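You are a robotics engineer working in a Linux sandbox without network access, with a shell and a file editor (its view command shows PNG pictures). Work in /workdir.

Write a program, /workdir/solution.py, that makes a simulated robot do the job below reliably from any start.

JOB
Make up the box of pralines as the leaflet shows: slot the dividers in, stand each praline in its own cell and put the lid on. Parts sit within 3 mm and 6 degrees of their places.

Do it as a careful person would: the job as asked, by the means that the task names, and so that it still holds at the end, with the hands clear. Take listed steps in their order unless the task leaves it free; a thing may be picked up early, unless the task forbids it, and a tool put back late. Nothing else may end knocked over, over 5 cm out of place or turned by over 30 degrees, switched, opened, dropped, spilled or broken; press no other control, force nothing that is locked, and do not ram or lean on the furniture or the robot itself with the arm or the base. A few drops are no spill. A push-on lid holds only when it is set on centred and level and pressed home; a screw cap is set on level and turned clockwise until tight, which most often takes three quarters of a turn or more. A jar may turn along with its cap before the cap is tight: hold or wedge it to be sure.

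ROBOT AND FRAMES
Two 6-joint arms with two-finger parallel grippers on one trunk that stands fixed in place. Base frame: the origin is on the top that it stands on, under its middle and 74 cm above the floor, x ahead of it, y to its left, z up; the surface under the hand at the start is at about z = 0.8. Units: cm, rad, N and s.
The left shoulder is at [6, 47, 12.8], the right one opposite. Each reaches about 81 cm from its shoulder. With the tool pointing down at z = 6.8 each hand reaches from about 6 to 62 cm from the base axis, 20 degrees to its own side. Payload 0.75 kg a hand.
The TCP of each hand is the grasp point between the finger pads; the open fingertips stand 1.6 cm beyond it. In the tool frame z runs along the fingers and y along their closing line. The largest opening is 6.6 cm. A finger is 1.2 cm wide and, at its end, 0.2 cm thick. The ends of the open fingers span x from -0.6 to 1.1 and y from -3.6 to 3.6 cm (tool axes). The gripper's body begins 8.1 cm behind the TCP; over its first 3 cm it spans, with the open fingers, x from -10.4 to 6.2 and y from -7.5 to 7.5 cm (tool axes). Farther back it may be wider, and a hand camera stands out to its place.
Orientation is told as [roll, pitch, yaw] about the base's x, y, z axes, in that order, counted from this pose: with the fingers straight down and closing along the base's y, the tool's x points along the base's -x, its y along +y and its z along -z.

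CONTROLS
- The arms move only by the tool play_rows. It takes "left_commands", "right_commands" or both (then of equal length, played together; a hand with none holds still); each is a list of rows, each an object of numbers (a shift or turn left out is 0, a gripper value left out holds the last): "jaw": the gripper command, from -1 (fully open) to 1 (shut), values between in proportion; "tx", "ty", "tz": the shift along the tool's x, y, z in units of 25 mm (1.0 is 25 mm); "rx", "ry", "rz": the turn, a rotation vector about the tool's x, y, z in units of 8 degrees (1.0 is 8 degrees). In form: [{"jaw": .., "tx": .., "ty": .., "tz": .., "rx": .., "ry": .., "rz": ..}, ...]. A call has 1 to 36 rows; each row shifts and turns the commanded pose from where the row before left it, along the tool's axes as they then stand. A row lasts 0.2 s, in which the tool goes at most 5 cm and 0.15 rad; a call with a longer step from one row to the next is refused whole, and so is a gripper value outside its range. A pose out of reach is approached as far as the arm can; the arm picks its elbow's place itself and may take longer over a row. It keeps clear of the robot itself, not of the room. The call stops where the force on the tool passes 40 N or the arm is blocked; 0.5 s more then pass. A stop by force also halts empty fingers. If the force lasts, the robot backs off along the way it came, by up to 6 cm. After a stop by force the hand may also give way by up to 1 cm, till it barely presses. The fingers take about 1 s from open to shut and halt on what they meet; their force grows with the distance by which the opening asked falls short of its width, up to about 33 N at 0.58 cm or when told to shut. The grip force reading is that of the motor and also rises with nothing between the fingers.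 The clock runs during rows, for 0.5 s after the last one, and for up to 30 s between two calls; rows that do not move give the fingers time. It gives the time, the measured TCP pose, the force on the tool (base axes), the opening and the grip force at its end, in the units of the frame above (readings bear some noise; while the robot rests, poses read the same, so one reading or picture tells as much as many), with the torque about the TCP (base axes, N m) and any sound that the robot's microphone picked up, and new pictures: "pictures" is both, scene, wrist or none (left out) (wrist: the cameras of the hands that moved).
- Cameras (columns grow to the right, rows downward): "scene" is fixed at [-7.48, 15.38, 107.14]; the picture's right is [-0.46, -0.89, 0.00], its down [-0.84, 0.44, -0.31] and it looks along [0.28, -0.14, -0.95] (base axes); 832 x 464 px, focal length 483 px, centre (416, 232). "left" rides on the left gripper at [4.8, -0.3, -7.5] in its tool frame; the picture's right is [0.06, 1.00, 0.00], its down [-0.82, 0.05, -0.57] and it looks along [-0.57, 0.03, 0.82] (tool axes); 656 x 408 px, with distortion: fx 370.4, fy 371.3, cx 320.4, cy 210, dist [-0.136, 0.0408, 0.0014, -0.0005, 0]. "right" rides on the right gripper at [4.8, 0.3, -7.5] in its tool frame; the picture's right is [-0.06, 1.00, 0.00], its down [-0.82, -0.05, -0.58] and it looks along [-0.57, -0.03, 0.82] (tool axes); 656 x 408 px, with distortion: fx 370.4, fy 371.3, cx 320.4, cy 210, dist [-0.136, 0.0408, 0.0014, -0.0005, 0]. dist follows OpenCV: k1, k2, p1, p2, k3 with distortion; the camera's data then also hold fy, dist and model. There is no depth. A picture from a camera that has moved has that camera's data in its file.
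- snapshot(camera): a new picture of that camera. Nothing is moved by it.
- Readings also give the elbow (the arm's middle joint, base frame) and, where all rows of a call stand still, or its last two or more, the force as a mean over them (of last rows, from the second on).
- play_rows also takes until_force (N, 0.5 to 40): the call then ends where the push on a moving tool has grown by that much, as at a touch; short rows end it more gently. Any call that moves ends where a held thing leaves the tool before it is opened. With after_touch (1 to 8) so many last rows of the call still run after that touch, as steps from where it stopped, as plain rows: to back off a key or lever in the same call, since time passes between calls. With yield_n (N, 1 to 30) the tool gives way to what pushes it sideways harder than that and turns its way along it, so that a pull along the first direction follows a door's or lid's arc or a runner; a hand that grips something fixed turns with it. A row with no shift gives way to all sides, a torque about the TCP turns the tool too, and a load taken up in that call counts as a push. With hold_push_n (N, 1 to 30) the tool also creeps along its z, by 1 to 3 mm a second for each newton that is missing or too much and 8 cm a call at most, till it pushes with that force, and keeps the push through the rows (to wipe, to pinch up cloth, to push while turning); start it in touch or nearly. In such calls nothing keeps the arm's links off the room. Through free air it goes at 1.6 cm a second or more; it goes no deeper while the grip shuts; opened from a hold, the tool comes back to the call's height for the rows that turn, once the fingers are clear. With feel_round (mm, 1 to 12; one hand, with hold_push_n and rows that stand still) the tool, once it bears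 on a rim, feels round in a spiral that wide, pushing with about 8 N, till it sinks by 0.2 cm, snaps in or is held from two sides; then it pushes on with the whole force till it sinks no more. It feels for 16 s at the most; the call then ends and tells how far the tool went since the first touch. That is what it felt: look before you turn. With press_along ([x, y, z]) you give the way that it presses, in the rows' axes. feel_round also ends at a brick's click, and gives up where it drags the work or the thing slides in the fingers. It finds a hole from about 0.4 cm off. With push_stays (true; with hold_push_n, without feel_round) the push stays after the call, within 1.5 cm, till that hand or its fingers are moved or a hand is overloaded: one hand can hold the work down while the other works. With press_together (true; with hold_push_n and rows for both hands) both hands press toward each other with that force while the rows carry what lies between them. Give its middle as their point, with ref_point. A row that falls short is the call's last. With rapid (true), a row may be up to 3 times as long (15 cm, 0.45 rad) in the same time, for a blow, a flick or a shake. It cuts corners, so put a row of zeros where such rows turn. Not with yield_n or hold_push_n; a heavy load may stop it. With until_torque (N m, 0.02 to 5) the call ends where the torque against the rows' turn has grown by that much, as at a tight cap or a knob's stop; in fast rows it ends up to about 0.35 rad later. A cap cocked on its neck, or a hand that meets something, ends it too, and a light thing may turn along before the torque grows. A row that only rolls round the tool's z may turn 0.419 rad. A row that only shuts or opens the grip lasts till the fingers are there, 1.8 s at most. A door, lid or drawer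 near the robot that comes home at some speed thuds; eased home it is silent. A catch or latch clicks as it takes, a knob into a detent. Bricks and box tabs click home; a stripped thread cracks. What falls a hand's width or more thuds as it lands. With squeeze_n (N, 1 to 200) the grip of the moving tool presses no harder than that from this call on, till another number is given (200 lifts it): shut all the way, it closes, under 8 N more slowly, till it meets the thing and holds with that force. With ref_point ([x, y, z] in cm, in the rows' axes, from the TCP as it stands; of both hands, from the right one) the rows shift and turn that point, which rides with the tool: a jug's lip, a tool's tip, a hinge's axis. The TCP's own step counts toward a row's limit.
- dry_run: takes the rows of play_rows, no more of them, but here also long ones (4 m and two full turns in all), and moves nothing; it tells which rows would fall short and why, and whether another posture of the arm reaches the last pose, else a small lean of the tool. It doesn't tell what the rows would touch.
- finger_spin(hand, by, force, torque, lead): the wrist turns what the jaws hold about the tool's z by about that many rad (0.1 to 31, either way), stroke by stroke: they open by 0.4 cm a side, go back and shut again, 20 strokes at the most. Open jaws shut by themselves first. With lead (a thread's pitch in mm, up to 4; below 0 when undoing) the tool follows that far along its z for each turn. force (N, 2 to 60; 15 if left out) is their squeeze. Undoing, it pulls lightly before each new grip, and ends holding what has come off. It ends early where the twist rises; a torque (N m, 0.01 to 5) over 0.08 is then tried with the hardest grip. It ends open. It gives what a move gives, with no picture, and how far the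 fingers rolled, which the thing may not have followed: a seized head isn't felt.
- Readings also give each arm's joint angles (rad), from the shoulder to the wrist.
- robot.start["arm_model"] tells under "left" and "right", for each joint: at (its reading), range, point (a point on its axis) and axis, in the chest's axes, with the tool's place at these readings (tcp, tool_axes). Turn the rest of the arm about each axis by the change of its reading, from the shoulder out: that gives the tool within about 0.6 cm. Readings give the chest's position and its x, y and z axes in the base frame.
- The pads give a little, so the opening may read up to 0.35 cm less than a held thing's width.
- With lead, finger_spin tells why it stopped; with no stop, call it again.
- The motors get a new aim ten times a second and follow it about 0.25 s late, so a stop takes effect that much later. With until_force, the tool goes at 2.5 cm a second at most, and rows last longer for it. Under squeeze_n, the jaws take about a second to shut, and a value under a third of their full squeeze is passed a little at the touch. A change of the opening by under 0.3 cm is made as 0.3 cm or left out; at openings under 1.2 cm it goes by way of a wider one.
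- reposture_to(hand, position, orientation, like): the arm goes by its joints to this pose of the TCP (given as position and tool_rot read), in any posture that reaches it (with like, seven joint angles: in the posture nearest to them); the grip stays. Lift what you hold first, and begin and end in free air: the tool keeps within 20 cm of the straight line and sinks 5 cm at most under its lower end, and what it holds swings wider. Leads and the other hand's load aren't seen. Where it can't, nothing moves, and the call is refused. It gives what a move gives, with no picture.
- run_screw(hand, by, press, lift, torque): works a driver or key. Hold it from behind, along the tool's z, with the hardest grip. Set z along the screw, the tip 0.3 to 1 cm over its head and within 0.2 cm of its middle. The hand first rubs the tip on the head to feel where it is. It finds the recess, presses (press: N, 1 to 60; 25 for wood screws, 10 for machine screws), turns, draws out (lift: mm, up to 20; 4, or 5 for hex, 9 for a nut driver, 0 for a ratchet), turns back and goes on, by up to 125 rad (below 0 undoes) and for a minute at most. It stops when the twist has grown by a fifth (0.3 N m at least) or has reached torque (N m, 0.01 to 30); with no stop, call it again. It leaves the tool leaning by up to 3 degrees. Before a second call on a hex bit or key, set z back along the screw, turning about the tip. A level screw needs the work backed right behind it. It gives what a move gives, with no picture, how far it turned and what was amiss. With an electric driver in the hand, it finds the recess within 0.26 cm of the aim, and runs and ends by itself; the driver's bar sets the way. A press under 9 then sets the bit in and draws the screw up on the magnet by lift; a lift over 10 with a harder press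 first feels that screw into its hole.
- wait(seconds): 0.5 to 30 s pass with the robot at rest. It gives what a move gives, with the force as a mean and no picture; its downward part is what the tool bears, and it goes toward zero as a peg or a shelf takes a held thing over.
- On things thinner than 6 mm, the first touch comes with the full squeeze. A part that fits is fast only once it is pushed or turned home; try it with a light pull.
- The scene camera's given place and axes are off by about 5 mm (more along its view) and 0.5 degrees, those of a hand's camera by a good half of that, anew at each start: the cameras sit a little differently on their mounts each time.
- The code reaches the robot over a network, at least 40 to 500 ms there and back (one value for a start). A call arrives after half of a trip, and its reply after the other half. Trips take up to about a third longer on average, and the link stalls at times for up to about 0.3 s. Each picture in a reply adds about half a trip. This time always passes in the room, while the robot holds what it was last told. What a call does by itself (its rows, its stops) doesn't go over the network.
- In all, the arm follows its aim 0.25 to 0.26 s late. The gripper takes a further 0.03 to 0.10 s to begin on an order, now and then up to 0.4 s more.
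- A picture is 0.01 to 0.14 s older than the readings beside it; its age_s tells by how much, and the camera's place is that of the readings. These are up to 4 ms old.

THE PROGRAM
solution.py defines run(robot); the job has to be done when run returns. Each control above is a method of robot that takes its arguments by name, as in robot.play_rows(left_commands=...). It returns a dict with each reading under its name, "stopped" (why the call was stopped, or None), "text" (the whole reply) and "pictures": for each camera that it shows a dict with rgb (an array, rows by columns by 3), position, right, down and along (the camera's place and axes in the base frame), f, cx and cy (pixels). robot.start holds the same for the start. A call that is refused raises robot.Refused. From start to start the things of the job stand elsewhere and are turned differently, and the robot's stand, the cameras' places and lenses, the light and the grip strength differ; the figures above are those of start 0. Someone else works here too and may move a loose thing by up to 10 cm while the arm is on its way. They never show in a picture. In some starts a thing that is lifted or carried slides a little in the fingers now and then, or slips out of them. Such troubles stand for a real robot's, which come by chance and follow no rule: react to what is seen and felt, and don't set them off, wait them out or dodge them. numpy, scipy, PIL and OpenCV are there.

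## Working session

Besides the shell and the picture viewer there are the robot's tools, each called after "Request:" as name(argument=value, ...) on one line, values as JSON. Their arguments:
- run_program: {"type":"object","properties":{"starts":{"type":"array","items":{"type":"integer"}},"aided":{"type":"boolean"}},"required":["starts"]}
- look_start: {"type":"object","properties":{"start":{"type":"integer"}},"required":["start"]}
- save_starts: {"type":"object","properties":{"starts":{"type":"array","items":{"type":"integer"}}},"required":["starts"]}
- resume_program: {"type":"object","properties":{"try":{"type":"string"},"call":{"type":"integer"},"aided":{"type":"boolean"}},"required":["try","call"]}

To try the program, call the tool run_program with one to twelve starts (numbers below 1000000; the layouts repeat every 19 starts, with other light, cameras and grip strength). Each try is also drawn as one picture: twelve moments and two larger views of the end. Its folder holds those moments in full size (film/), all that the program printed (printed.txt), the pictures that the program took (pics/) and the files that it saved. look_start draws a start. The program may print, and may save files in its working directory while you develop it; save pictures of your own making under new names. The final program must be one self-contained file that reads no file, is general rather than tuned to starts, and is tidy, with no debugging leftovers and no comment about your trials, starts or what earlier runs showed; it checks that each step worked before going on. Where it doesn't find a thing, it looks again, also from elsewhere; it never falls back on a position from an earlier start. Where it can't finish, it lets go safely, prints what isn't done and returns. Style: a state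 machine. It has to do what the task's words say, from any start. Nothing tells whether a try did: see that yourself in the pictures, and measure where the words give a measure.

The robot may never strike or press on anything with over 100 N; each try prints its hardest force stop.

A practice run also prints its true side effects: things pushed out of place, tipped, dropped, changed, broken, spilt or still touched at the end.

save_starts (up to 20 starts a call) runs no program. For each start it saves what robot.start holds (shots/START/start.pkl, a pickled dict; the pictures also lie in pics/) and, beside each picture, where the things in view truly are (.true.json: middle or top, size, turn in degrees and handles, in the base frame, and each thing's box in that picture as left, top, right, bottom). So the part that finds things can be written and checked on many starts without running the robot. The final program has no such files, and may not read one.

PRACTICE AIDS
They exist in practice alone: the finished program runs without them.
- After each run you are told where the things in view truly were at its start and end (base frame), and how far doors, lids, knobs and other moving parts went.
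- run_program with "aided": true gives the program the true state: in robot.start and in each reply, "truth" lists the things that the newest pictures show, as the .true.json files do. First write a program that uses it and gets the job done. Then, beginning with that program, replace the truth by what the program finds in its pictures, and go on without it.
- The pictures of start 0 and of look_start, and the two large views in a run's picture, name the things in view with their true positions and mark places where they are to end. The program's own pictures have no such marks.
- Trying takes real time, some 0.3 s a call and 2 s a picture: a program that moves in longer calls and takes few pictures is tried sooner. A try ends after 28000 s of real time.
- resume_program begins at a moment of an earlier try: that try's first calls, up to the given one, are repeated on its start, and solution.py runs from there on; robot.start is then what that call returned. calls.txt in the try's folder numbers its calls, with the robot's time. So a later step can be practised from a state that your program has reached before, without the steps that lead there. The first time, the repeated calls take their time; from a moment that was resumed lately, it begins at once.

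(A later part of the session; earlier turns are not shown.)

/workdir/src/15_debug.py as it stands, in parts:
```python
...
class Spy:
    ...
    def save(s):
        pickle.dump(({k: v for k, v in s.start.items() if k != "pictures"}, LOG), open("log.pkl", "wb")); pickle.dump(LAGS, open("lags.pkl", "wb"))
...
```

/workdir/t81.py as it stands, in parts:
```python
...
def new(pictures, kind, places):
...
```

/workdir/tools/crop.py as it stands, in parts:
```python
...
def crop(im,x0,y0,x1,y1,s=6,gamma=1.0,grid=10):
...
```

```bash
cd /workdir && cat src_053/90_job.py
```

```text
# ---------------------------------------------------------------- the job

PATIENCE = 24  # so many setbacks and moves by way of the table without progress end the job
SURE = 1000  # the merit of a thing whose place is known
SURVEY = {"left": [(14, 14, 0.3), (36, 4, 0.5), (46, 20, 0.3), (44, 38, 0), (22, 30, 0.3)],
          "right": [(14, -10, -0.3), (36, -6, -0.5), (46, -20, -0.3), (44, -42, 0), (28, -44, 0), (22, -26, -0.3)]}


class Job:
    """The state machine. Each state is a method that does one step and returns the next state, or raises Setback.

    Getting ready: set_up_cameras, find_box, calibrate, survey, find_rack.
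    Each divider: post_watch, take_divider, slot_divider, leave_divider.
    Each praline and the lid: choose, inspect (look_around, centre), decide, take, lift, put or put_lid, release.
    Checks: check_cell (centre), check_box, check_lid.
    """

    def __init__(self, robot):
        self.robot = robot
        self.left, self.right = self.arms = [Arm(robot, "left"), Arm(robot, "right")]
        self.calibration = Calibration(self.arms)
        self.slotted, self.things = [], []  # the dividers that are in, and the loose things that are known
        self.filled, self.unchecked, self.askew = [], [], set()  # cells
        self.box_checked, self.lid_in_way, self.lid_on = True, False, False
        self.surveys = self.setbacks = self.detours = self.centrings = 0
        self.room = self.pictures = self.thing = self.plan = self.grip = self.lid_home = self.at_work = None

    def progress(self):
        return len(self.slotted) + len(self.filled) - len(self.unchecked)

    def recover(self, state, setback):
        """The state to go on from after a setback. A grip that has failed is noted, so that another is tried."""
        print("Setback:", setback)
        if not isinstance(setback, Setback): import traceback; note("VALUE ERROR", traceback.format_exc())  #D
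        self.setbacks += 1
        if state in (self.take, self.lift):
            self.room.mishaps.append(self.thing.pose @ self.plan.grip)
        return getattr(setback, "state", None) or (self.decide if state == self.take else state)

    # ---- looking

    def park(self, arm):
        arm.travel(tool_at((33, 42 * arm.side, 26), 0, 0.1), 18)

    def employ(self, arm):
        """Have the other hand out of the way."""
        self.at_work, other = arm, self.right if arm is self.left else self.left
        if distance(other.pose[:3, 3], (33, 42 * other.side)) > 3 or other.pose[2, 3] < 20:
            self.park(other)

    def glance(self, arm, x, y, twist=0.0):
        """A picture of a place on the table and of all around it, from high up."""
        arm.travel(arm.viewpoint(np.array([x, y, 0.0]), 35, twist, -0.25), 18)
        return arm.look()

    def sight(self, arm, name, shape, view, span=1.0):
        """Look at a fixed thing from a viewpoint and, if it is there, calibrate by it."""
        arm.travel(arm.viewpoint(self.calibration.pose_of(name)[:3, 3] + 2 * UP, *view), 8)
        picture = arm.look()
        pose = invert(picture.pose) @ self.calibration.pose_of(name)
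        fit = shape.search(picture, pose, span)
        note(name, arm.name, picture.index, fit.share, fit.agreeing, mm(difference(picture.pose @ fit.pose, self.calibration.pose_of(name))))  #D
        if fit.share > max(0.62, 0.75 - 0.04 * self.setbacks) and fit.agreeing > 60:
            self.calibration.add(name, picture, fit)
            return True
        return False

    def locate(self, picture, name, shape):
        """The pose of a fixed thing as a hand sees it from where it is now."""
        expected = self.calibration.pose_of(name)
        fit = shape.fit(picture, invert(picture.pose) @ expected, (0.15, 0.006), (6, 4, 3, 2))
        note("  locate", name, picture.index, fit.share, fit.agreeing, mm(difference(picture.arm.pose, picture.pose @ fit.pose @ invert(expected) @ picture.arm.pose))[:3])  #D
        return picture.pose @ fit.pose if fit.agreeing > 25 else expected

    # ---- getting ready

    def set_up_cameras(self):
        """Find how each camera sits on its hand."""
        for arm in self.arms:
            self.park(arm)
            wide = arm.look()
            arm.open_to(1.4)
            arm.mount = fit_mount([wide, arm.look()], arm.mount)
            arm.open_to(WIDEST)
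        return self.find_box

    def find_box(self):
        """Look for the box with the scene camera and with the right hand, each time from another place."""
        scene = Picture(self.robot.snapshot(camera="scene")["pictures"]["scene"])
        record(scene)  #D
        away, angle = min(self.setbacks, 3), 2.4 * self.setbacks
        nearer = self.glance(self.right, 27 + 3 * away * np.cos(angle), 3 + 6 * away * np.sin(angle))
        for patch in sorted(blue_patches(nearer) + blue_patches(scene), key=lambda patch: -patch[3])[:4]:
            note("patch", np.array(patch))  #D
            self.calibration.places["box"] = np.array(patch[:3])
            if self.sight(self.right, "box", BoxShape(), (32, 0, -0.1), 3.5):
                return self.calibrate
        raise Setback("the box was not found")

    def calibrate(self):
        """Find the joint errors of both arms by looking at the box from several sides."""
        for arm in (self.right, self.left):
            seen = arm is self.right or self.sight(arm, "box", BoxShape(), (32, 0, -0.1), 3.5)
            for view in ((27, -0.6, 0), (25, 0.7, 0), (24, 0, 0.3)):
                seen += self.sight(arm, "box", BoxShape(), view, (3.5, 2, 1, 1)[seen])
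            if seen < 3:
                raise Setback(f"the {arm.name} hand does not see the box well")
            if arm is self.right:
                self.park(arm)
        return self.survey

    def survey(self):
        """Look over the whole table with both hands, each time from somewhat different places."""
        STATE["tag"] = "survey"  #D
        self.pictures, swing, aside = [], 0.4 * np.sin(2.2 * self.surveys), 9 * np.sin(1.3 * self.surveys) ** 3
        self.surveys += 1
        for arm in (self.left, self.right):
            self.employ(arm)
            for x, y, twist in SURVEY[arm.name]:
                self.pictures.append(self.glance(arm, x, y + aside * arm.side, twist + swing))
        self.park(self.right)
        self.room = self.left.room = self.right.room = Room(self.pictures, self.calibration.pose_of("box"))
        self.things = self.room.spot(self.pictures)
        self.room.bow = next((thing.place for thing in self.things if thing.kind is LID), None)
        note("things", [(t.kind.name[:2], round(float(t.merit)), t.place[:2].round()) for t in self.things])  #D
        return self.find_rack if len(self.slotted) < len(DIVIDERS) else self.choose

    def find_rack(self):
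        """Find the rack of dividers among the wooden things that the survey has shown."""
        box, shape = self.calibration.places["box"], RackShape(DIVIDERS)
        patches = [patch for p in self.pictures for patch in wooden_patches(p) if distance(patch, box) > 15]
        for patch in sorted(patches, key=lambda patch: distance(patch, box))[:4]:
            self.calibration.places["rack"] = np.r_[patch[:2], box[2]]
            if (self.sight(self.left, "rack", shape, (28, 0, -0.1), 3)
                    and self.sight(self.left, "rack", shape, (22, -0.9, 0))):
                return self.post_watch
        raise Setback("the rack was not found", self.survey)

    # ---- dividers

    def divider_grip(self, divider):
        """The tool's pose in the divider's frame. It leans where the arm would else be too straight to move finely."""
        slot, spare = shift(z=4) @ self.calibration.pose_of("box") @ divider.in_box, 4 if divider.long else 2.5
        pinch = 0, -1.0 if divider.long else 0, DIVIDER_HEIGHT - 0.95
        grips = [tool_at(pinch, -np.pi / 2, lean) @ invert(TIPS) for lean in np.radians([0, 8, 16, 24, 30])]
        return next((grip for grip in grips if self.left.chain.reaches(slot @ grip, spare)), grips[-1])

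    def post_watch(self):
        """Set the right hand where it sees the face of the next dividers and is out of the left one's way."""
        box, long = self.calibration.pose_of("box"), DIVIDERS[len(self.slotted)].long
        work = [shift(z=rise) @ box @ divider.in_box @ self.divider_grip(divider)
                for divider in DIVIDERS if divider.long == long for rise in (0, divider.show_height + 1)]
        twist = bearing(box[:3, 0]) + (0.7 if long else 1.5) - bearing(box[:3, 3] - self.right.chain.shoulder)
        views = [self.right.viewpoint(box[:3, 3] + 2.5 * UP, gap, twist, 0.25) for gap in range(28, 46)]
        view = next((view for view in views if min(gap_between_hands(view, pose) for pose in work) > 5), views[-1])
        note("watch gap", 28 + [v is view for v in views].index(True))  #D
        self.right.travel(view, 14)
        return self.take_divider

    def take_divider(self):
        """Draw the next divider out of the rack by its upper edge."""
        divider, arm = DIVIDERS[len(self.slotted)], self.left
        STATE["tag"] = f"div{len(self.slotted)}"  #D
        grip = self.divider_grip(divider)
        arm.open_to(1.8)
        arm.travel(shift(z=1.6) @ self.calibration.pose_of("rack") @ divider.in_rack @ grip, 8)
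        slot = self.locate(arm.look(), "rack", RackShape(DIVIDERS[len(self.slotted):])) @ divider.in_rack
        arm.approach(slot @ grip, 0.12, 3, UP)
        arm.squeeze(HARDEST)
        note("  grip", arm.opening, arm.grip_force)  #D
        self.grip = to_pose(to_vector(invert(slot) @ arm.pose @ invert(grip)) * [0, 1, 1, 1, 0, 0]) @ grip
        arm.move(shift(z=3) @ arm.pose, speed=1)
        return self.slot_divider

    def watch_divider(self, divider, box, expected, spans=()):
        """Fit the divider as the right hand sees it, near an expected pose in the box."""
        picture, tool = self.right.look(), invert(box) @ self.left.pose
        seen = invert(picture.pose) @ self.locate(picture, "box", BoxShape(self.slotted))
        fit = fit_divider(picture, seen, self.slotted, divider, expected, tool, spans)  #D
        LOG[-1]["extra"] = dict(box=seen, div=fit.pose, k=len(self.slotted), tool=tool)  #D
        note("  watch", fit.share, fit.agreeing, "slip", mm(to_vector(self.grip @ invert(tool) @ fit.pose))[1:4], "at", mm(to_vector(invert(divider.in_box) @ fit.pose)))  #D
        return fit  #D
        return fit_divider(picture, seen, self.slotted, divider, expected, tool, spans)

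    def correct_grip(self, divider, box):
        """See how the divider truly sits in the fingers."""
        expected = invert(box) @ self.left.pose @ invert(self.grip)
        held = self.watch_divider(divider, box, expected, (0.6, 1.5))
        if held.share < 0.45 or held.agreeing < 25:
            state = self.take_divider if self.left.opening < 0.04 else self.slot_divider
            raise Setback("the divider does not show in the fingers", state)
        slip = to_vector(invert(held.pose) @ expected) * [0, 1, 1, 1, 0, 0]
        self.grip = to_pose(slip * np.where(np.abs(slip) < [1, 0.15, 0.15, 0.008, 1, 1], 0.5, 1)) @ self.grip
        self.left.taken_at = self.calibration.pose_of("rack") @ divider.in_rack @ self.grip

    def slot_divider(self):
        """Lead the lower end of the tilted divider into its slot and up to the wall, then level the divider down.

        After each setback the other end goes first, and a little to one side.
        """
        divider, arm = DIVIDERS[len(self.slotted)], self.left
        box, end = self.calibration.pose_of("box"), (1 if divider.long else -1) * (-1) ** self.setbacks
        groping = min(0.025 * self.setbacks, 0.12) * np.sin(2.4 * self.setbacks)
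        aside = groping if divider.long else 0.04 + groping

        def tool_for(along, height, tilt, slot=divider.in_box):
            pitch = -end * tilt * 0.5 / divider.half_length
            return box @ slot @ shift(aside, end * along, height) @ turn(x=pitch) @ self.grip

        def miss(goal):
            return difference(arm.pose, goal)[:3] @ (box @ divider.in_box)[:3, :3]

        in_view = (divider if divider.long else DIVIDERS[2]).in_box
        arm.travel(tool_for(-0.3, divider.show_height, 1, in_view), min(9, arm.pose[2, 3] + 1))
        box = self.locate(arm.look(), "box", BoxShape(self.slotted))
        self.correct_grip(divider, box)
        if not divider.long:
            arm.move(tool_for(-0.3, 3.5, 1))
            box = self.locate(arm.look(), "box", BoxShape(self.slotted))
        above, inside = tool_for(-0.2, 2.75, 1), tool_for(0.12, 1.45, 1)
        arm.approach(above, origin=unit(difference(above, inside)[:3]))
        arm.move(inside, speed=0.2, trust=0)
        note("  P2", 10 * miss(inside), arm.reply["left_wrist_force"])  #D
        aside -= 0.7 * miss(inside)[0]
        arm.move(tool_for(0.14, 0.95, 0.8), tool_for(0.05, 0.45, 0), speed=0.2, trust=0)
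        note("  P3", 10 * (miss(tool_for(0, 0.45, 0)) + [aside, 0, 0]), arm.reply["left_wrist_force"])  #D
        if miss(tool_for(0, 0.45, 0))[2] < 0.35:
            arm.move(tool_for(0.05 * end, -0.45, 0), speed=0.25, trust=0)
            arm.bear_down(14 if miss(tool_for(0, 0, 0))[2] > 0.1 else 9)
        note("  P4", mm(to_vector(invert(box @ divider.in_box) @ arm.pose @ invert(self.grip))), arm.reply["left_wrist_force"])  #D
        if miss(tool_for(0, 0, 0))[2] < 0.5 and self.gap_under(divider, box) < 1.0:
            arm.open_to(1.3)
            if self.gap_under(divider, box) < 0.24:
                return self.leave_divider
            arm.squeeze(HARDEST)
        arm.move(tool_for(0, 3.3, 0), speed=0.6, trust=0)
        raise Setback("the divider did not go into its slots")

    def gap_under(self, divider, box):
        """How far the higher end of a divider in its slots is seen to be over the floor of the box."""
        fit = self.watch_divider(divider, box, divider.in_box)
        offset = to_vector(invert(divider.in_box) @ fit.pose)
        return offset[2] + abs(offset[3]) * divider.half_length if fit.share > 0.4 else np.inf

    def leave_divider(self):
        """Draw the open fingers off a divider that was seen to be down in its slots."""
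        divider = DIVIDERS[len(self.slotted)]
        self.left.move(shift(z=4) @ self.left.pose, speed=1)
        self.slotted.append(divider)
        if len(self.slotted) == len(DIVIDERS):
            return self.choose
        return self.take_divider if DIVIDERS[len(self.slotted)].long == divider.long else self.post_watch

    # ---- pralines and lid

    def seat(self, cell):
        """The pose of what belongs in a cell, or of the lid."""
        if cell == ON_TOP:
            return self.room.box @ shift(z=LID.seat_height) @ turn(z=np.pi / 2)
        return self.room.box @ shift(*cell, PATTERN[cell].seat_height)

    def seat_under(self, praline):
        """The pose that a praline would have in the middle of the cell nearest to it."""
        seats = [self.room.box @ shift(*cell, praline.kind.seat_height) for cell in PATTERN]
< truncated lines 265-378 >
...             return self.choose
        self.things = distinct([self.thing] + near + self.things + outside)
        return self.centre if self.needs_centring() else self.decide

    def look_around(self):
        """Look for things around the place where one was missed."""
        arm, place = self.at_work, self.thing.place
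        arm.travel(arm.viewpoint(place, 32, 0, -0.25), 8.5)
        elsewhere = [thing for thing in self.room.spot([arm.look()]) if distance(thing.place, place) > 2]
        self.things = distinct(elsewhere + self.things)
        return self.choose

    def decide(self):
        """Plan the thing's move, with the hand that has looked at it if that can do it."""
        self.centrings = 0
        plan = self.plan_move([self.at_work]) or self.plan_move(self.arms)
        if plan is None:
            self.thing.merit = 0
            raise Setback(f"no way was found to move the {self.thing.kind.name}", self.choose)
        self.plan = plan
        note("  plan", plan.arm.name, float(plan.cost), plan.cell, plan.goal[:3, 3], "open", float(plan.opening), np.degrees([tilt_of(plan.goal)]), [np.degrees(plan.arm.chain.to_polar(x @ plan.grip)[3:]) for x in (self.thing.pose, plan.goal)])  #D
        return self.take

    def holds(self):
        arm = self.plan.arm
        return arm.taken_at is not None and 1.5 < arm.opening < 2 * self.thing.kind.body.radius + 0.6

    def take(self):
        """See that the thing is still in its place, and grip it gently."""
        arm, kind = self.plan.arm, self.thing.kind
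        STATE["tag"] = f"take {kind.name}"  #D
        self.employ(arm)
        arm.open_to(self.plan.opening)
        arm.travel(shift(z=3) @ self.thing.pose @ self.plan.grip, 7.5)
        picture = self.look_at(arm, self.thing.place)
        leeway = 0.3, 0.3, 0.05, 0.002, 0.002, 0.002 if kind in ROUND else 0.05
        seen = refine_body([picture], kind, [self.thing.pose], leeway)
        note("  before", len(LOG) - 1, float(seen.merit), mm(difference(seen.pose, self.thing.pose)))  #D
        LOG[-1]["extra"] = dict(kind=kind.name, pose=seen.pose)  #D
        if seen.merit < 0.5 * kind.least_merit:
            raise Setback(f"the {kind.name} has moved", self.inspect)
        pose = invert(picture.correction) @ seen.pose
        if kind is LID and self.lid_home is None:
            self.lid_home = stood_up(pose)
        arm.approach(pose @ self.plan.grip, *((0.1, 3) if picture.box is None else (0.05, 5)))
        arm.squeeze(kind.squeeze)
        note("  grip", arm.opening, arm.grip_force, "tips", (picture.correction @ arm.pose @ TIPS)[2, 3])  #D
        hard_squeeze(self, arm)  #D
        self.grip = invert(pose) @ arm.pose
        self.grip = self.grip @ shift(y=invert(self.grip)[1, 3])
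        self.grip[:3, :3] = self.plan.grip[:3, :3]
        return self.lift

    def lift(self):
        """Raise the thing a little, and see that it stays in the fingers."""
        arm, kind = self.plan.arm, self.thing.kind
        if self.holds():
            arm.move(shift(z=3) @ arm.taken_at, speed=1)
        if not self.holds():
            arm.open_to(self.plan.opening)
            arm.lift_off()
            raise Setback(f"the fingers do not hold the {kind.name}", self.inspect)
        self.things = [thing for thing in self.things if thing is not self.thing]
        self.box_checked &= kind is LID or not self.room.at_box(self.thing.place)
        return self.put_lid if kind is LID else self.put

    def hover(self, rise, height, load=()):
        """Carry the thing to some way over its goal; give a picture of it, and its pose if it has not slid."""
        arm, kind = self.plan.arm, self.thing.kind
        test_drop(self, arm, rise, height, load)  #D
        if self.holds():
            arm.travel(shift(z=rise) @ self.plan.goal @ self.grip, height, 2.2, load)
        if not self.holds():
            arm.open_to(WIDEST)
            self.box_checked, self.lid_in_way = False, kind is LID
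            raise Setback(f"the {kind.name} slipped out of the fingers", self.survey)
        return arm.look(), arm.pose @ invert(self.grip)

    def turn_back(self):
        """Change the plan so that the thing is set down where it came from."""
        self.plan.goal, self.plan.cell = shift(z=0.25) @ self.thing.pose, None
        raise Setback(f"the {self.thing.kind.name} has slid in the fingers")

    def put(self):
        """Lower the praline to the table, or as deep into its cell as the fingers fit between the dividers."""
        arm, kind, cell, goal = self.plan.arm, self.thing.kind, self.plan.cell, self.plan.goal
        STATE["tag"] = f"put {kind.name}"  #D
        picture, expected = self.hover(3, 8)
        held = refine_body([picture], kind, [expected], (0.06, 0.06, 0.3, 0.002, 0.002, 0.002))
        note("  held", picture.index, float(held.merit), arm.opening, mm(difference(held.pose, expected)))  #D
        LOG[-1]["extra"] = dict(kind=kind.name, pose=held.pose)  #D
        if cell and kind is not CHERRY and tilt_of(search_body([picture], kind, [held.place]).pose) > 0.25:
            self.turn_back()
        if held.merit > 0.35 * kind.least_merit:
            self.grip = invert(held.pose) @ arm.pose
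        rise = max(0.1, self.room.least_rise(goal @ self.grip, arm.opening + 0.1))
        if cell:
            goal = self.see_box(picture, held) @ invert(self.room.box) @ goal
        arm.approach(shift(z=rise + 0.45) @ goal @ self.grip, 0.06 if cell else 0.15)
        arm.move(shift(z=rise) @ goal @ self.grip, speed=0.25, trust=0)
        note("  down", float(rise), mm(difference(arm.pose, shift(z=rise) @ goal @ self.grip))[:3], arm.reply[f"{arm.name}_wrist_force"])  #D
        peek(arm, "low")  #D
        return self.release

    def put_lid(self):
        """Lower the lid straight onto the box, or onto the table, and press it lightly."""
        arm, goal = self.plan.arm, self.plan.goal
        STATE["tag"] = "put lid"  #D
        picture, expected = self.hover(4.5, 11, apply(invert(self.grip), LID_OUTLINE))
        turned = [expected @ turn(z=yaw) for yaw, in lattice((0.3, 0.05))]
        held = refine_body([picture], LID, turned, (0.15, 0.15, 0.15, 0.03, 0.03, 0.06), 0)
        note("  held", picture.index, float(held.merit), arm.opening, mm(difference(held.pose, expected)))  #D
        LOG[-1]["extra"] = dict(kind=LID.name, pose=held.pose)  #D
        slid = difference(held.pose, expected)
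        if self.plan.cell and (held.merit < LID.least_merit or np.hypot(*slid[3:5]) > 0.09):
            self.turn_back()
        if held.merit > LID.least_merit:
            self.grip = invert(nudge(expected, slid * [1, 1, 1, 0, 0, 1])) @ arm.pose
        if self.plan.cell:
            goal = self.see_box(picture) @ invert(self.room.box) @ goal
        arm.approach(shift(z=2.5) @ goal @ self.grip, origin=1.4 * UP)
        arm.move(shift(z=-0.25) @ goal @ self.grip, speed=0.3, trust=0)
        note("  lid", mm(difference(arm.pose, goal @ self.grip)), arm.reply[f"{arm.name}_wrist_force"])  #D
        return self.release

    def release(self):
        """Let go of the thing, and note where it now is."""
        arm, kind, cell = self.plan.arm, self.thing.kind, self.plan.cell
        arm.open_to(arm.opening + (0.34 if cell in PATTERN else 1.2))
        peek(arm, "open")  #D
        arm.lift_off()
        if cell == ON_TOP:
            return self.check_lid
        if cell:
            self.fill(cell)
        else:
            self.things.append(Thing(kind, stood_up(self.plan.goal), SURE))
            self.lid_in_way = False
            self.detours += 1
        return self.choose

    # ---- checks

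    def check_cell(self):
        """See that a praline stands upright in the middle of its cell."""
        cell = self.unchecked[-1]
        kind, seat = PATTERN[cell], self.seat(cell)
        STATE["tag"] = f"check {kind.name}"  #D
        self.thing = search_body(self.study(seat[:3, 3]), kind, [seat[:3, 3]])
        LOG[-1]["extra"] = dict(kind=kind.name, pose=self.thing.pose, cell=cell)  #D
        note("  CELL", kind.name, cell, len(LOG) - 1, float(self.thing.merit), mm(offset_from(seat, self.thing)), np.array(STATE["rival"]))  #D
        if self.needs_centring():
            return self.centre
        self.unchecked.pop()
        self.centrings = 0
        if not stands_in(self.thing, seat):
            self.filled.remove(cell)
            self.box_checked = False
            raise Setback(f"a {kind.name} does not stand in its cell", self.choose)
        self.askew.discard(cell)
        if not is_centred(self.thing, seat, 0.29):
            self.askew.add(cell)
        return self.choose

    def centre(self):
        """Push a praline into the middle of its cell, to stay or to be gripped, by closing the fingers on its top."""
        kind, seat = self.thing.kind, self.seat_under(self.thing)
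        look_again = self.check_cell if self.unchecked else self.inspect
        STATE["tag"] = f"centre {kind.name}"  #D
        self.centrings += 1
        offset = offset_from(seat, self.thing)
        across = bearing(seat[:3, 0]) + bearing(offset) - (0 if kind in ROUND else wrap(bearing(offset), np.pi / 2))
        play = 2 * np.hypot(*offset[:2]) + (0.4 if kind in ROUND else 0.85)
        opening = min(kind.body.width(self.thing.pose, turn(z=across)[:3, 0]) + play, PITCH + 0.15)
        planner = Planner(self.room, self.arms, Thing(kind, seat))
        plan = best_plan(plan for arm in self.arms for plan in planner.pinches(arm, across, opening))
        if plan is None:
            return look_again
        self.plan, arm = plan, plan.arm
        rise = self.room.least_rise(seat @ plan.grip, opening)
        self.employ(arm)
        arm.open_to(opening)
        arm.travel(shift(z=3) @ seat @ plan.grip, 8)
        arm.approach(invert(self.look_at(arm, seat[:3, 3]).correction) @ shift(z=rise) @ seat @ plan.grip, 0.06)
        peek(arm, "around")  #D
        arm.squeeze(kind.squeeze)
        note("  centre", arm.name, float(rise), arm.opening, arm.grip_force)  #D
        peek(arm, "pinched")  #D
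        arm.open_to(arm.opening + 0.5)
        arm.lift_off()
        return look_again

    def check_box(self):
        """See that all that was put into the box is still in its place, and that nothing else has got into it."""
        STATE["tag"] = "check box"  #D
        pictures = self.study(self.room.box[:3, 3] + RIM * UP, 12)
        spotted = [thing for thing in self.room.spot(pictures, self.seated())
                   if thing.kind is not LID and self.room.at_box(thing.place)]
        strays = [Thing(stray.kind, stray.pose, SURE) for stray in self.confirm(pictures, spotted)]
        strays += [Thing(self.thing.kind, self.seat(cell), SURE) for cell in PATTERN
                   if cell not in self.filled and not self.room.is_empty(cell, pictures)]
        self.things = distinct(strays + self.things)
        for cell in self.filled:
            seen = search_body(pictures, PATTERN[cell], [self.seat(cell)[:3, 3]])
            note("  AUDIT", PATTERN[cell].name, cell, pictures[0].index, float(seen.merit), mm(offset_from(self.seat(cell), seen)), np.array(STATE["rival"]))  #D
            if not (stands_in(seen, self.seat(cell)) and is_centred(seen, self.seat(cell), 0.2)):
                self.unchecked.append(cell)
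        self.box_checked = True
        return self.choose

    def check_lid(self):
        """See that the lid is down on the box, square and in the middle, and that the pralines are still in place."""
        STATE["tag"] = "check lid"  #D
        seat = self.seat(ON_TOP)
        pictures = self.study(seat[:3, 3], 12)
        lid = search_body(pictures, LID, [seat[:3, 3]])
        note("  LID", len(LOG) - 3, float(lid.merit), mm(offset_from(seat, lid)), np.array(STATE["rival"]))  #D
        shaken = sum(has_shifted(praline, pictures) for praline in self.seated()) >= 3
        if stands_in(lid, seat) and is_centred(lid, seat, 0.24) and offset_from(seat, lid)[2] < 0.3 and not shaken:
            self.lid_on = True
            return None
        self.lid_in_way = shaken or lid.merit < LID.least_merit or distance(lid.place, seat[:3, 3]) > 1
        self.box_checked = not self.lid_in_way
        self.things = [lid]
        raise Setback("pralines have shifted under the lid" if shaken else "the lid does not sit well", self.choose)

    def finish(self):
        """Set down what is still held, clear the hands and tell what is not done."""
        for arm in self.arms:
            try:
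                if arm.taken_at is not None:
                    arm.travel(shift(z=0.3) @ arm.taken_at, 11, 2.2)
                    arm.open_to(arm.opening + 0.6)
                    arm.lift_off()
                self.park(arm)
            except Setback as setback:
                print(setback)
        counts = {"dividers not slotted in": len(DIVIDERS) - len(self.slotted),
                  "pralines not in their cells": len(PATTERN) - len(self.filled),
                  "pralines not seen to be in the middle of their cells": len(self.askew.union(self.unchecked)),
                  "lid not on": int(not self.lid_on)}
        missing = [f"{what}: {count}" for what, count in counts.items() if count]
        print("Not done: " + "; ".join(missing) if missing else "The box is made up.")


def offset_from(seat, thing):
    """How a thing is shifted and turned from a seat, leaving out turns that make no difference to it."""
    offset = to_vector(invert(seat) @ stood_up(thing.pose))
    offset[5] = 0 if thing.kind in ROUND else wrap(offset[5], np.pi if thing.kind is LID else np.pi / 2)
    return offset


def stands_in(thing, seat):
    return (thing.merit > 0.7 * thing.kind.least_merit and tilt_of(thing.pose) < UPRIGHT
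            and np.linalg.norm(thing.place - seat[:3, 3]) < 1.1)


def is_centred(thing, seat, tolerance):
    offset = offset_from(seat, thing)
    return np.hypot(*offset[:2]) < tolerance and abs(offset[5]) < 0.3 * tolerance


def has_shifted(praline, pictures):
    """Whether a praline shows clearly, and off the middle of its cell."""
    seen = refine_body(pictures, praline.kind, [praline.pose], (1, 1, 0.1, 0.002, 0.002, 0.05), 0.6)
    return stands_in(seen, praline.pose) and not is_centred(seen, praline.pose, 0.27)


def run(robot):
    robot = Spy(robot)  #D
    job = Job(robot)
    state, progress = job.set_up_cameras, 0
    while state and job.setbacks + job.detours < PATIENCE:
        try:
            note("STATE", state.__name__, robot.calls, robot.clock)  #D
            if job.progress() >= STOP_AT or robot.calls > MAX_CALLS: break  #D
            state = state()
        except (Setback, ValueError) as setback:  # a fit that has nothing to go by raises ValueError
            state = job.recover(state, setback)
        if job.progress() > progress:
            progress, job.setbacks, job.detours = job.progress(), 0, 0
    job.finish()
run = saving(run)  #D
```

```bash
cd /workdir && cut -c1-230 runs/058_start133017/calls.txt | sed -n 60,130p; ls runs/058_start133017/pics | grep png | tr '\n' ' ' | cut -c1-2500
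```

```text
60 130.4 s play_rows
61 133.4 s play_rows
62 133.6 s snapshot
63 136.1 s play_rows
64 139.1 s play_rows
65 140.2 s play_rows
66 142.2 s play_rows
67 146.0 s play_rows
68 146.3 s snapshot
69 146.7 s snapshot
70 149.2 s play_rows
71 152.0 s play_rows
72 154.8 s play_rows
73 157.2 s play_rows
74 158.3 s play_rows
75 158.6 s snapshot
76 159.9 s play_rows
77 160.2 s snapshot
78 162.6 s play_rows
79 163.8 s play_rows
80 167.6 s play_rows
81 167.8 s snapshot
82 170.3 s play_rows
83 171.5 s play_rows
84 173.5 s play_rows
85 177.0 s play_rows
86 177.2 s snapshot
87 177.7 s snapshot
88 180.2 s play_rows
89 183.2 s play_rows
90 186.1 s play_rows
91 188.2 s play_rows
92 188.5 s snapshot
93 189.8 s play_rows
94 190.1 s snapshot
95 192.5 s play_rows
96 196.7 s play_rows
97 197.9 s play_rows
98 201.4 s play_rows
99 201.7 s snapshot
100 204.2 s play_rows
101 207.1 s play_rows
102 208.3 s play_rows
103 210.2 s play_rows
104 215.6 s play_rows
105 215.9 s snapshot
106 216.3 s snapshot
107 218.5 s play_rows
108 218.7 s snapshot
109 221.3 s play_rows
110 224.0 s play_rows
111 226.4 s play_rows
112 228.6 s play_rows
113 228.9 s snapshot
114 230.2 s play_rows
115 230.5 s snapshot
116 231.8 s play_rows
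117 234.6 s play_rows
118 236.6 s play_rows
119 236.8 s snapshot
120 237.2 s snapshot
121 239.5 s play_rows
122 239.7 s snapshot
123 242.2 s play_rows
124 245.2 s play_rows
125 248.1 s play_rows
126 250.9 s play_rows
127 253.5 s play_rows
128 255.7 s play_rows
129 256.9 s play_rows
130 257.2 s snapshot
000_left.png 000_right.png 000_scene.png 002_left.png 005_left.png 009_right.png 011_right.png 013_scene.png 015_right.png 018_right.png 021_right.png 024_right.png 026_right.png 030_left.png 033_left.png 036_left.png 038_left.png 041_left.png 043_left.png 046_left.png 048_left.png 051_left.png 055_right.png 057_right.png 060_right.png 062_right.png 065_right.png 067_right.png 072_left.png 074_left.png 079_left.png 087_left.png 088_right.png 095_right.png 097_right.png 102_left.png 108_left.png 109_right.png 115_right.png 117_right.png 123_left.png 130_left.png 131_right.png 134_left.png 139_right.png 142_right.png 146_left.png 147_right.png 149_left.png 158_right.png 161_right.png 165_left.png 166_right.png 168_left.png 180_right.png 182_right.png 186_left.png 187_right.png 189_left.png 200_right.png 203_right.png 207_left.png 208_right.png 210_left.png 221_right.png 224_left.png 225_right.png 227_left.png 241_right.png 243_right.png 247_left.png 248_right.png 250_left.png 259_right.png 262_left.png 263_right.png 265_left.png 276_right.png 279_left.png 280_right.png 282_left.png 295_right.png 299_left.png 300_right.png 302_left.png 312_right.png 315_left.png 316_right.png 318_left.png 326_left.png 328_right.png 330_left.png 337_right.png 340_left.png 341_right.png 343_left.png 352_right.png 355_left.png 356_right.png 358_left.png 367_right.png 370_left.png 371_right.png 373_left.png 383_left.png 384_right.png 386_left.png 394_right.png 396_right.png 401_left.png 406_left.png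 407_right.png 409_left.png 419_right.png 421_right.png 426_left.png 431_left.png 432_right.png 434_left.png 445_right.png 447_right.png 452_right.png 454_right.png 456_right.png 460_right.png 465_right.png 473_right.png 475_right.png 478_right.png 481_right.png 483_right.png 485_right.png 488_right.png 496_right.png 504_right.png 506_right.png 508_right.png 511_right.png 513_right.png 515_right.png 519_right.png 524_right.png 531_right.png 533_right.png 535_right.png 538_right.png 541_right.png 543_right.png 546_right.png 552_right.png 562_right.png 564_right.png 566_right.png 569_right.png 571_right.png 573_right.png 576_right.png 584_right.png 595_right.png 597_right.png 599_right.png 602_right.png 604_right.png 606_right.png 610_right.png 615_right.png 623_right.png 625_right.png 627_right.png 630_right.png 632_right.png 635_right.png 638_right.png 644_right.png 655_right.png 657_right.png 659_right.png 663_right.png 665_right.png 667_right.png 670_right.png 675_right.png 683_right
```

```bash
cd /workdir && cat src_053/40_arm.py; cat src_053/15_debug.py
```

```text
# ---------------------------------------------------------------- arms

MOVING_JOINTS = [0, 1, 3, 4, 5, 6]
FRICTION = np.array([2.7, 11, 5, 3, 3, 2.5]) / 1000  # how far each joint trails its command
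SAG = np.array([0, 15, 5, 0, 0, 0]) / 1000  # how far its load draws it off
WIDEST, HARDEST = 6.6, 200  # the largest opening and squeeze
TRUNK_RADIUS = 3.5
KNUCKLES = [(0, -2.9, -2.2), (0, 2.9, -2.2), (0, -4.7, -6.2), (0, 4.7, -6.2), (3.5, 0, -9.2)]  # in the tool's frame
ROW_UNITS = np.repeat([2.5, np.radians(8)], 3)
# About where each camera sits in the frame of its tool, as a shift and a rotation vector.
MOUNTS = {"left": np.array([4.625, -0.19, -7.629, -0.49, -0.462, 1.46]),
          "right": np.array([4.688, 0.236, -7.522, -0.469, -0.499, 1.574])}


class Chain:
    """The kinematics of one arm."""

    def __init__(self, model, chest):
        self.home = np.array(model["at"])[MOVING_JOINTS]
        self.points = np.array(model["point"])[MOVING_JOINTS] + chest
        self.axes = unit(np.array(model["axis"])[MOVING_JOINTS])
        self.tool = shift(*(chest + model["tcp"]))
        self.tool[:3, :3] = Rotation.from_matrix(np.array(model["tool_axes"]).T).as_matrix()
        self.shoulder = self.points[1]
        self.wrist = apply(invert(self.tool), self.points[4])
        self.upper_arm, self.forearm = np.linalg.norm(np.diff(self.points[[1, 2, 4]], axis=0), axis=1)

    def links(self, joints):
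        """How each link has moved from where it was at the start."""
        links = [np.eye(4)]
        for point, axis, angle in zip(self.points, self.axes, joints - self.home):
            link = turn(*(axis * angle))
            link[:3, 3] = point - link[:3, :3] @ point
            links.append(links[-1] @ link)
        return np.array(links[1:])

    def pose(self, joints):
        return self.links(joints)[-1] @ self.tool

    def jacobian(self, joints):
        links = self.links(joints)
        axes = np.einsum("nij,nj->ni", links[:, :3, :3], self.axes)
        points = np.einsum("nij,nj->ni", links[:, :3, :3], self.points) + links[:, :3, 3]
        return np.r_[np.cross(axes, (links[-1] @ self.tool)[:3, 3] - points).T, axes.T]

    def solve(self, pose, joints):
        """The joint angles next to the given ones that put the tool at pose."""
        for _ in range(25):
            jacobian, error = self.jacobian(joints), difference(pose, self.pose(joints))
            step = np.linalg.solve(jacobian.T @ jacobian + 1e-5 * np.eye(6), jacobian.T @ error)
            joints = joints + step * 0.4 / max(0.4, np.abs(step).max())
            if np.abs(step).max() < 1e-4:
                break
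        return joints

    def slack(self, pose):
        """How far the arm is from being stretched out with the tool at pose."""
        return self.upper_arm + self.forearm - np.linalg.norm(apply(pose, self.wrist) - self.shoulder)

    def trunk_gap(self, pose):
        """How far the hand keeps in front of the trunk, or on its own side of it."""
        points = apply(pose, HAND)[:, :2] * [1, np.sign(self.shoulder[1])]
        return np.linalg.norm(points.clip(0), axis=1).min() - TRUNK_RADIUS

    def foot_gap(self, pose):
        """How far the hand keeps from the space that the arm leaves round its own foot and over it."""
        points = apply(pose, KNUCKLES) - [*self.shoulder[:2], 3.9]
        from_foot = np.linalg.norm((np.abs(points) - [3, 3, 0]).clip(0), axis=1)
        return min(from_foot.min() - 9.7, np.linalg.norm(points[:, :2], axis=1).min() - 6.7)

    def body_gap(self, pose):
        return min(self.trunk_gap(pose), self.foot_gap(pose))

    def reaches(self, pose, spare=0.8):
        """Whether a pose is well within the joints' ranges, and away from the body and from a straight wrist."""
        wrist = apply(pose, self.wrist) - self.shoulder
        length, outward = np.linalg.norm(wrist), unit(wrist * [1, 1, 0])
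        if length > self.upper_arm + self.forearm - spare or wrist @ outward < 10 or self.body_gap(pose) < 1.3:
            return False
        pitch = np.arcsin(wrist[2] / length) - np.arccos(
            (length ** 2 + self.forearm ** 2 - self.upper_arm ** 2) / (2 * length * self.forearm))
        forearm = np.cos(pitch) * outward + np.sin(pitch) * UP
        bend_axis = np.cross(forearm, pose[:3, 2])
        return (0.3 < np.arccos(forearm @ pose[:3, 2]) < 2.08 and bend_axis @ np.cross(UP, outward) > 0.15
                and unit(bend_axis) @ pose[:3, 1] > -0.9)

    def to_polar(self, pose):
        """A pose as radius, bearing and height about the shoulder, with the tool's lean and twist."""
        place = pose[:3, 3] - self.shoulder * [1, 1, 0]
        facing = turn(z=-bearing(place)) @ pose
        axis = np.cross(-UP, facing[:3, 2])
        lean = unit(axis) * np.arccos(np.clip(-facing[2, 2], -1, 1))
        twist = bearing(-(turn(*-lean) @ facing)[:3, 0])
        return np.array([np.hypot(*place[:2]), bearing(place), place[2], lean[0], lean[1], twist])

    def from_polar(self, polar):
        radius, angle, height, lean_x, lean_y, twist = polar
        return (on_table(*self.shoulder[:2], angle) @ shift(radius, 0, height) @ turn(lean_x, lean_y)
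                @ turn(z=twist) @ POINTING_DOWN)


class Arm:
    """One arm, moved by true poses: its joint errors and the lag from friction are made up for."""

    def __init__(self, robot, name):
        self.robot, self.name = robot, name
        self.side = 1 if name == "left" else -1
        self.chain = Chain(robot.start["arm_model"][name], np.array(robot.start["chest position"]))
        self.joint_errors = np.zeros(6)
        self.read(robot.start)
        self.command = self.joints
        self.ways = np.zeros(6)
        self.mount = to_pose(MOUNTS[name])
        self.room = None
        self.taken_at = None  # the pose in which what the fingers hold would be back where it was taken

    def read(self, reply):
        self.reading = shift(*reply[f"{self.name}_position"])
        self.reading[:3, :3] = Rotation.from_euler("xyz", reply[f"{self.name}_tool_rot"]).as_matrix()
        self.reading = self.reading @ POINTING_DOWN
        self.joints = self.chain.solve(self.reading, np.array(reply[f"{self.name}_joint angles"])[MOVING_JOINTS])
        self.opening = reply[f"{self.name}_opening"]
        self.push = reply[f"{self.name}_wrist_force"][2]
        self.grip_force = reply[f"{self.name}_grip_force"]  #D
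        self.reply = reply  #D

    @property
    def pose(self):
        return self.chain.pose(self.joints + self.joint_errors)

    def play(self, rows, **options):
        for first in range(0, len(rows), 36):
            try:
                reply = self.robot.play_rows(**{f"{self.name}_commands": rows[first:first + 36]}, **options)
            except self.robot.Refused as refusal:
                self.command = self.joints
                raise Setback(f"a move of the {self.name} arm was refused: {refusal}")
            self.read(reply)
            stop = reply["stopped"] or reply.get(f"{self.name} hand out of reach, approached as far as the arm can")
            if stop:
                if self.room:
                    self.room.mishaps.append(self.chain.pose(self.command + self.joint_errors))
                self.command = self.joints
                if "left the tool" in stop:
                    self.taken_at = None
                raise Setback(f"the {self.name} arm was stopped: {stop}")

    def joints_for(self, pose):
        """The readings at which the tool is truly at a pose."""
        return self.chain.solve(pose, self.joints + self.joint_errors) - self.joint_errors

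    def command_for(self, joints, ways):
        """The command under which the joints, moving in the given ways, come to these angles."""
        load = np.hypot(*(apply(self.chain.pose(joints), self.chain.wrist) - self.chain.shoulder)[:2]) / 42
        return joints - SAG * [0, load, 1, 1, 1, 1] + ways * FRICTION * [1, load, 1, 1, 1, 1]

    def rows_to(self, command):
        """Take up a new command, and give the rows that lead to it from the last one."""
        step = to_vector(invert(self.chain.pose(self.command)) @ self.chain.pose(command)) / ROW_UNITS
        pieces = int(max(np.linalg.norm(step[:3]) / 1.9, np.linalg.norm(step[3:]))) + 1
        self.command = command
        return [dict(zip(("tx", "ty", "tz", "rx", "ry", "rz"), (step / pieces).tolist()))] * pieces

    def follow(self, path, trust=0.7):
        """Go through joint angles, and put a share of what is missed at the end down to drift of the command."""
        rows, last, ways = [], self.joints, np.zeros(6)
        for joints in path:
            change = joints - last
            moving = np.abs(change) > np.where(change * self.ways < 0, 0.001 + 0.35 * FRICTION, 0.0015)
            self.ways = np.where(moving, np.sign(change), self.ways)
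            ways, last = np.where(moving, self.ways, ways), np.where(moving, joints, last)
            rows += self.rows_to(np.where(ways != 0, self.command_for(joints, ways), self.command))
        self.play(rows + [{}])
        if trust:
            LAGS.append((self.name, self.joints.copy(), ways, self.joints - path[-1], len(rows), STATE["tag"]))  #D
            self.command = np.clip(self.command + trust * np.abs(ways) * (self.joints - path[-1]),
                                   self.command_for(self.joints, -1.5), self.command_for(self.joints, 1.5))

    def move(self, *goals, speed=2.5, **options):
        """Go along straight lines through poses, at speed cm a row, easing into the last."""
        path, pose, joints = [], self.pose, self.joints + self.joint_errors
        for goal in goals:
            change = difference(goal, pose)
            count = int(np.ceil(max(np.linalg.norm(change[:3]) / speed, np.linalg.norm(change[3:]) / 0.1, 1)))
            shares = np.arange(1, count + 1) / count
            if goal is goals[-1]:
                shares = np.r_[shares[:-1], 1 - 0.4 / count, 1 - 0.12 / count, 1]
            for share in shares:
                joints = self.chain.solve(self.within_reach(nudge(pose, share * change)), joints)
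                path.append(joints - self.joint_errors)
            pose = goal
        self.follow(path, **options)

    def travel(self, goal, height, speed=3.5, load=()):
        """Swing round the shoulder to a pose, no lower on the way than height.

        load are points of a wide thing in the tool's frame, which is kept level and clear.
        """
        start, end = (self.chain.to_polar(pose) for pose in (self.pose, goal))
        corners = [start.copy(), end.copy()]
        for corner in corners:
            corner[2] = max(corner[2], height)
        count = int(np.ceil(np.abs((corners[1] - corners[0]) / [3, 0.06, 3, 0.08, 0.08, 0.1]).max() * 3.5 / speed))
        poses = [self.off_body(self.chain.from_polar(polar)) for polar in np.linspace(*corners, count + 1)]
        for pose in poses if len(load) else ():
            pose[:3, :3] = (turn(z=bearing(pose[:3, 1]) - bearing(goal[:3, 1])) @ goal)[:3, :3]
        if self.room:
            poses = [self.room.make_way(pose, load) for pose in poses]
        self.move(*poses[int(start[2] >= height):len(poses) - int(end[2] >= height)], goal, speed=speed * 1.3)

    def approach(self, goal, tolerance=0.07, tries=5, origin=2.3 * UP):
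        """Come to a pose from a little way off, again and again, until the tool is close enough to it.

        Every joint runs in over some way, so that it is known on which side its friction leaves it.
        """
        target = self.joints_for(goal)
        straight = self.joints_for(self.within_reach(shift(*origin) @ goal)) - target
        run_up = np.where(straight < 0, -1, 1) * np.maximum(np.abs(straight), 0.008)
        shares = (1, 1, 1, 0.7, 0.45, 0.2, 0) if np.linalg.norm(origin) < 1.5 else (1, 1, 0.7, 0.45, 0.25, 0.1, 0)
        for count in range(tries):
            way_back = [target + share * straight for share in (0.3, 0.6, 1)] if count else []
            self.follow(way_back + [target + share * run_up for share in shares], 1.4 / (2 + count))
            error = difference(goal, self.pose)
            if np.abs(error * [1, 1, 0.4, 4, 4, 8]).max() < tolerance * (1 + 0.15 * count):
                break
        note("  approach", count + 1, error * np.repeat([10, 57.3], 3))  #D
        self.check_arrival(goal, 0.8)

    def bear_down(self, force):
        """Lower the command bit by bit until the tool pushes down with a force."""
        for _ in range(4):
            if self.push < force:
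                lower = self.chain.solve(shift(z=-0.25) @ self.chain.pose(self.command), self.command)
                self.play(self.rows_to(lower) + [{}])

    def check_arrival(self, goal, tolerance):
        if np.linalg.norm(difference(goal, self.pose)[:3]) > tolerance:
            self.command = self.joints
            raise Setback(f"the {self.name} hand did not get to its place")

    def viewpoint(self, target, gap, twist=0.0, lean=0.0):
        """A pose from which the camera looks at a place, twisted and leant from looking outward."""
        pose = tool_at((0, 0, 0), bearing(target - self.chain.shoulder) + twist, lean)
        camera = pose @ self.mount
        return self.within_reach(self.off_body(shift(*(target - camera[:3, 3] - gap * camera[:3, 2])) @ pose), 1.5)

    def within_reach(self, pose, spare=0.4):
        """The pose, drawn level towards the shoulder as far as needed."""
        inward = unit((self.chain.shoulder - apply(pose, self.chain.wrist)) * [1, 1, 0])
        for _ in range(5):
            pose = shift(*(inward * max(0.0, spare - self.chain.slack(pose)))) @ pose
        return pose

    def off_body(self, pose):
        """The pose, drawn level as far as needed to keep well off the trunk and off the arm's own foot."""
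        outward = unit((pose[:3, 3] - self.chain.shoulder) * [1, 1, 0])
        for _ in range(5):
            lack = max(0.0, 2.5 - self.chain.trunk_gap(pose))
            pose = shift(0.7 * lack, 0.7 * lack * self.side) @ pose
            pose = shift(*(outward * max(0.0, 3.5 - self.chain.foot_gap(pose)))) @ pose
        return pose

    def open_to(self, width):
        self.taken_at = None
        self.play([{"jaw": float(np.clip(1 - 2 * width / WIDEST, -1, 1))}])

    def squeeze(self, force):
        self.play([{"jaw": 1.0}], squeeze_n=force)
        self.taken_at = self.pose

    def lift_off(self):
        """Draw the open fingers straight up and out."""
        self.move(shift(z=0.8) @ self.pose, shift(z=3.5) @ self.pose, speed=0.6, trust=0)

    def look(self):
        picture = Picture(self.robot.snapshot(camera=self.name)["pictures"][self.name], self)  #D
        record(picture)  #D
        return picture  #D
        return Picture(self.robot.snapshot(camera=self.name)["pictures"][self.name], self)
import pickle, time
np.set_printoptions(suppress=True, linewidth=200, precision=2)
LOG = []
LAGS = []
STATE = dict(tag="", truth=None, extra={})
def note(*a):
    print(*[round(x, 2) if isinstance(x, float) else x for x in a], flush=True)
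def record(picture):
    a = picture.arm
    picture.index = len(LOG)
    LOG.append(dict(tag=STATE["tag"], cam=a.name if a else "scene", data={k: v for k, v in picture.data.items() if k != "rgb"},
                    sum=int(picture.data["rgb"].sum()), joints=picture.joints, opening=picture.opening, truth=STATE["truth"],
                    errors=a.joint_errors.copy() if a else None, mount=a.mount.copy() if a else None, extra=dict(STATE["extra"])))
class Spy:
    def __init__(s, robot):
        s.robot = robot; s.start = robot.start; s.Refused = robot.Refused; s.calls = 0; s.clock = 0; STATE['spy'] = s
    def __getattr__(s, name):
        def call(**k):
            r = getattr(s.robot, name)(**k); s.calls += 1
            if r.get("truth"): STATE["truth"] = r["truth"]
            s.clock = r.get("clock", s.clock)
            return r
        return call
    def save(s):
        pickle.dump(({k: v for k, v in s.start.items() if k != "pictures"}, LOG), open("log.pkl", "wb")); pickle.dump(LAGS, open("lags.pkl", "wb"))
def mm(v): return np.asarray(v) * np.repeat([10, 57.3], 3)
def saving(run):
    def wrapped(robot):
        try: run(robot)
        finally:
            STATE["spy"].save(); note("calls", STATE["spy"].calls, "clock", STATE["spy"].clock); print(" " * 3000)
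    return wrapped
PEEK, DROPS, STOP_AT, MAX_CALLS, HARD = False, 0, 99, 2500, False
def hard_squeeze(job, arm):
    if HARD and not STATE.get("hard"):
        STATE["hard"] = f = {21: 200, 26: 16}.get(round(job.room.box[0, 3] / 5 - 0.2) * 5 + 1, 11)
        arm.squeeze(f); arm.play([{}] * 5); note("  HARD", f, arm.opening, arm.grip_force); arm.squeeze(2.5)
def peek(arm, label):
    if PEEK and STATE["truth"] is not None:
        tag = STATE["tag"]; STATE["tag"] = f"peek {label} {tag}"; arm.look(); STATE["tag"] = tag
def peek_both(job, label):
    for arm in job.arms: peek(arm, label)
    if PEEK and STATE["truth"]: note("  TRUE", label, len(LOG) - 2, [{k: v for k, v in t.items() if k not in ("box", "size")} for t in STATE["truth"] if "divider" in str(t.get("name"))][:1] if isinstance(STATE["truth"], list) else str(STATE["truth"])[:600])
def test_drop(job, arm, rise, height, load):
    rng = STATE.setdefault("rng", np.random.default_rng(int(abs(job.robot.start["left_position"][0]) * 1000)))
    if not DROPS or not job.holds() or not job.plan.cell or rng.random() > (0.4 if len(load) else DROPS) or STATE.get("dropped", 0) >= 4 + bool(len(load)) or STATE.get("lid dropped"): return
    STATE["dropped"] = STATE.get("dropped", 0) + 1; STATE["lid dropped"] = bool(len(load))
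    a, b = arm.pose, shift(z=rise) @ job.plan.goal @ job.grip
    share = rng.uniform(0.05, 0.95)
    polar = arm.chain.to_polar(a) * (1 - share) + share * arm.chain.to_polar(b); polar[2] = max(polar[2], height)
    arm.travel(job.room.make_way(shift(*rng.uniform(-1.5, 1.5, 2)) @ arm.chain.from_polar(polar), load), height, 2.2, load)
    note("  TEST DROP", job.thing.kind.name, float(share), arm.pose[:3, 3])
    arm.open_to(WIDEST)
def ends(job, divider, box, label):
    if not STATE.get("ends"): return
    now = job.locate(job.left.look(), "box", BoxShape(job.slotted))
    d = invert(now @ divider.in_box) @ job.left.pose @ invert(job.grip)
    note("  " + label, "near,far xyz", 10 * np.r_[apply(d, np.array([0, 8.2, 0])) - [0, 8.2, 0], apply(d, np.array([0, -8.2, 0])) + [0, 8.2, 0]], "box moved", mm(to_vector(invert(box) @ now))[[0, 1, 5]])
```

```bash
cd /workdir && cat tools/mont.py | head -30; python - <<'E'
from PIL import Image, ImageDraw
d='runs/058_start133017/pics/'
names=['142_right','158_right','161_right','180_right','182_right','200_right','221_right','241_right','276_right','337_right','394_right','396_right']
W,H=520,340
im=Image.new('RGB',(W*4,H*3))
for i,n in enumerate(names):
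    a=Image.open(d+n+'.png').convert('RGB').crop((170,100,470,296)).resize((W,H),Image.LANCZOS)
    ImageDraw.Draw(a).text((4,4),n,fill=(255,255,0))
    im.paste(a,(i%4*W,i//4*H))
im.save('v/d17.png')
E
```

```text
import cv2,sys,numpy as np
def mont(files,out,cols=2,scale=1.0,labels=None):
    ims=[]
    for i,f in enumerate(files):
        im=cv2.imread(f) if isinstance(f,str) else f.copy()
        if scale!=1: im=cv2.resize(im,None,fx=scale,fy=scale,interpolation=cv2.INTER_CUBIC if scale>1 else cv2.INTER_AREA)
        if labels: cv2.putText(im,str(labels[i]),(4,16),0,0.5,(0,255,255),1)
        ims.append(im)
    h=max(i.shape[0] for i in ims); w=max(i.shape[1] for i in ims)
    rows=(len(ims)+cols-1)//cols
    M=np.zeros((rows*h,cols*w,3),np.uint8)
    for i,im in enumerate(ims):
        M[i//cols*h:i//cols*h+im.shape[0],i%cols*w:i%cols*w+im.shape[1]]=im
    cv2.imwrite(out,M)
```

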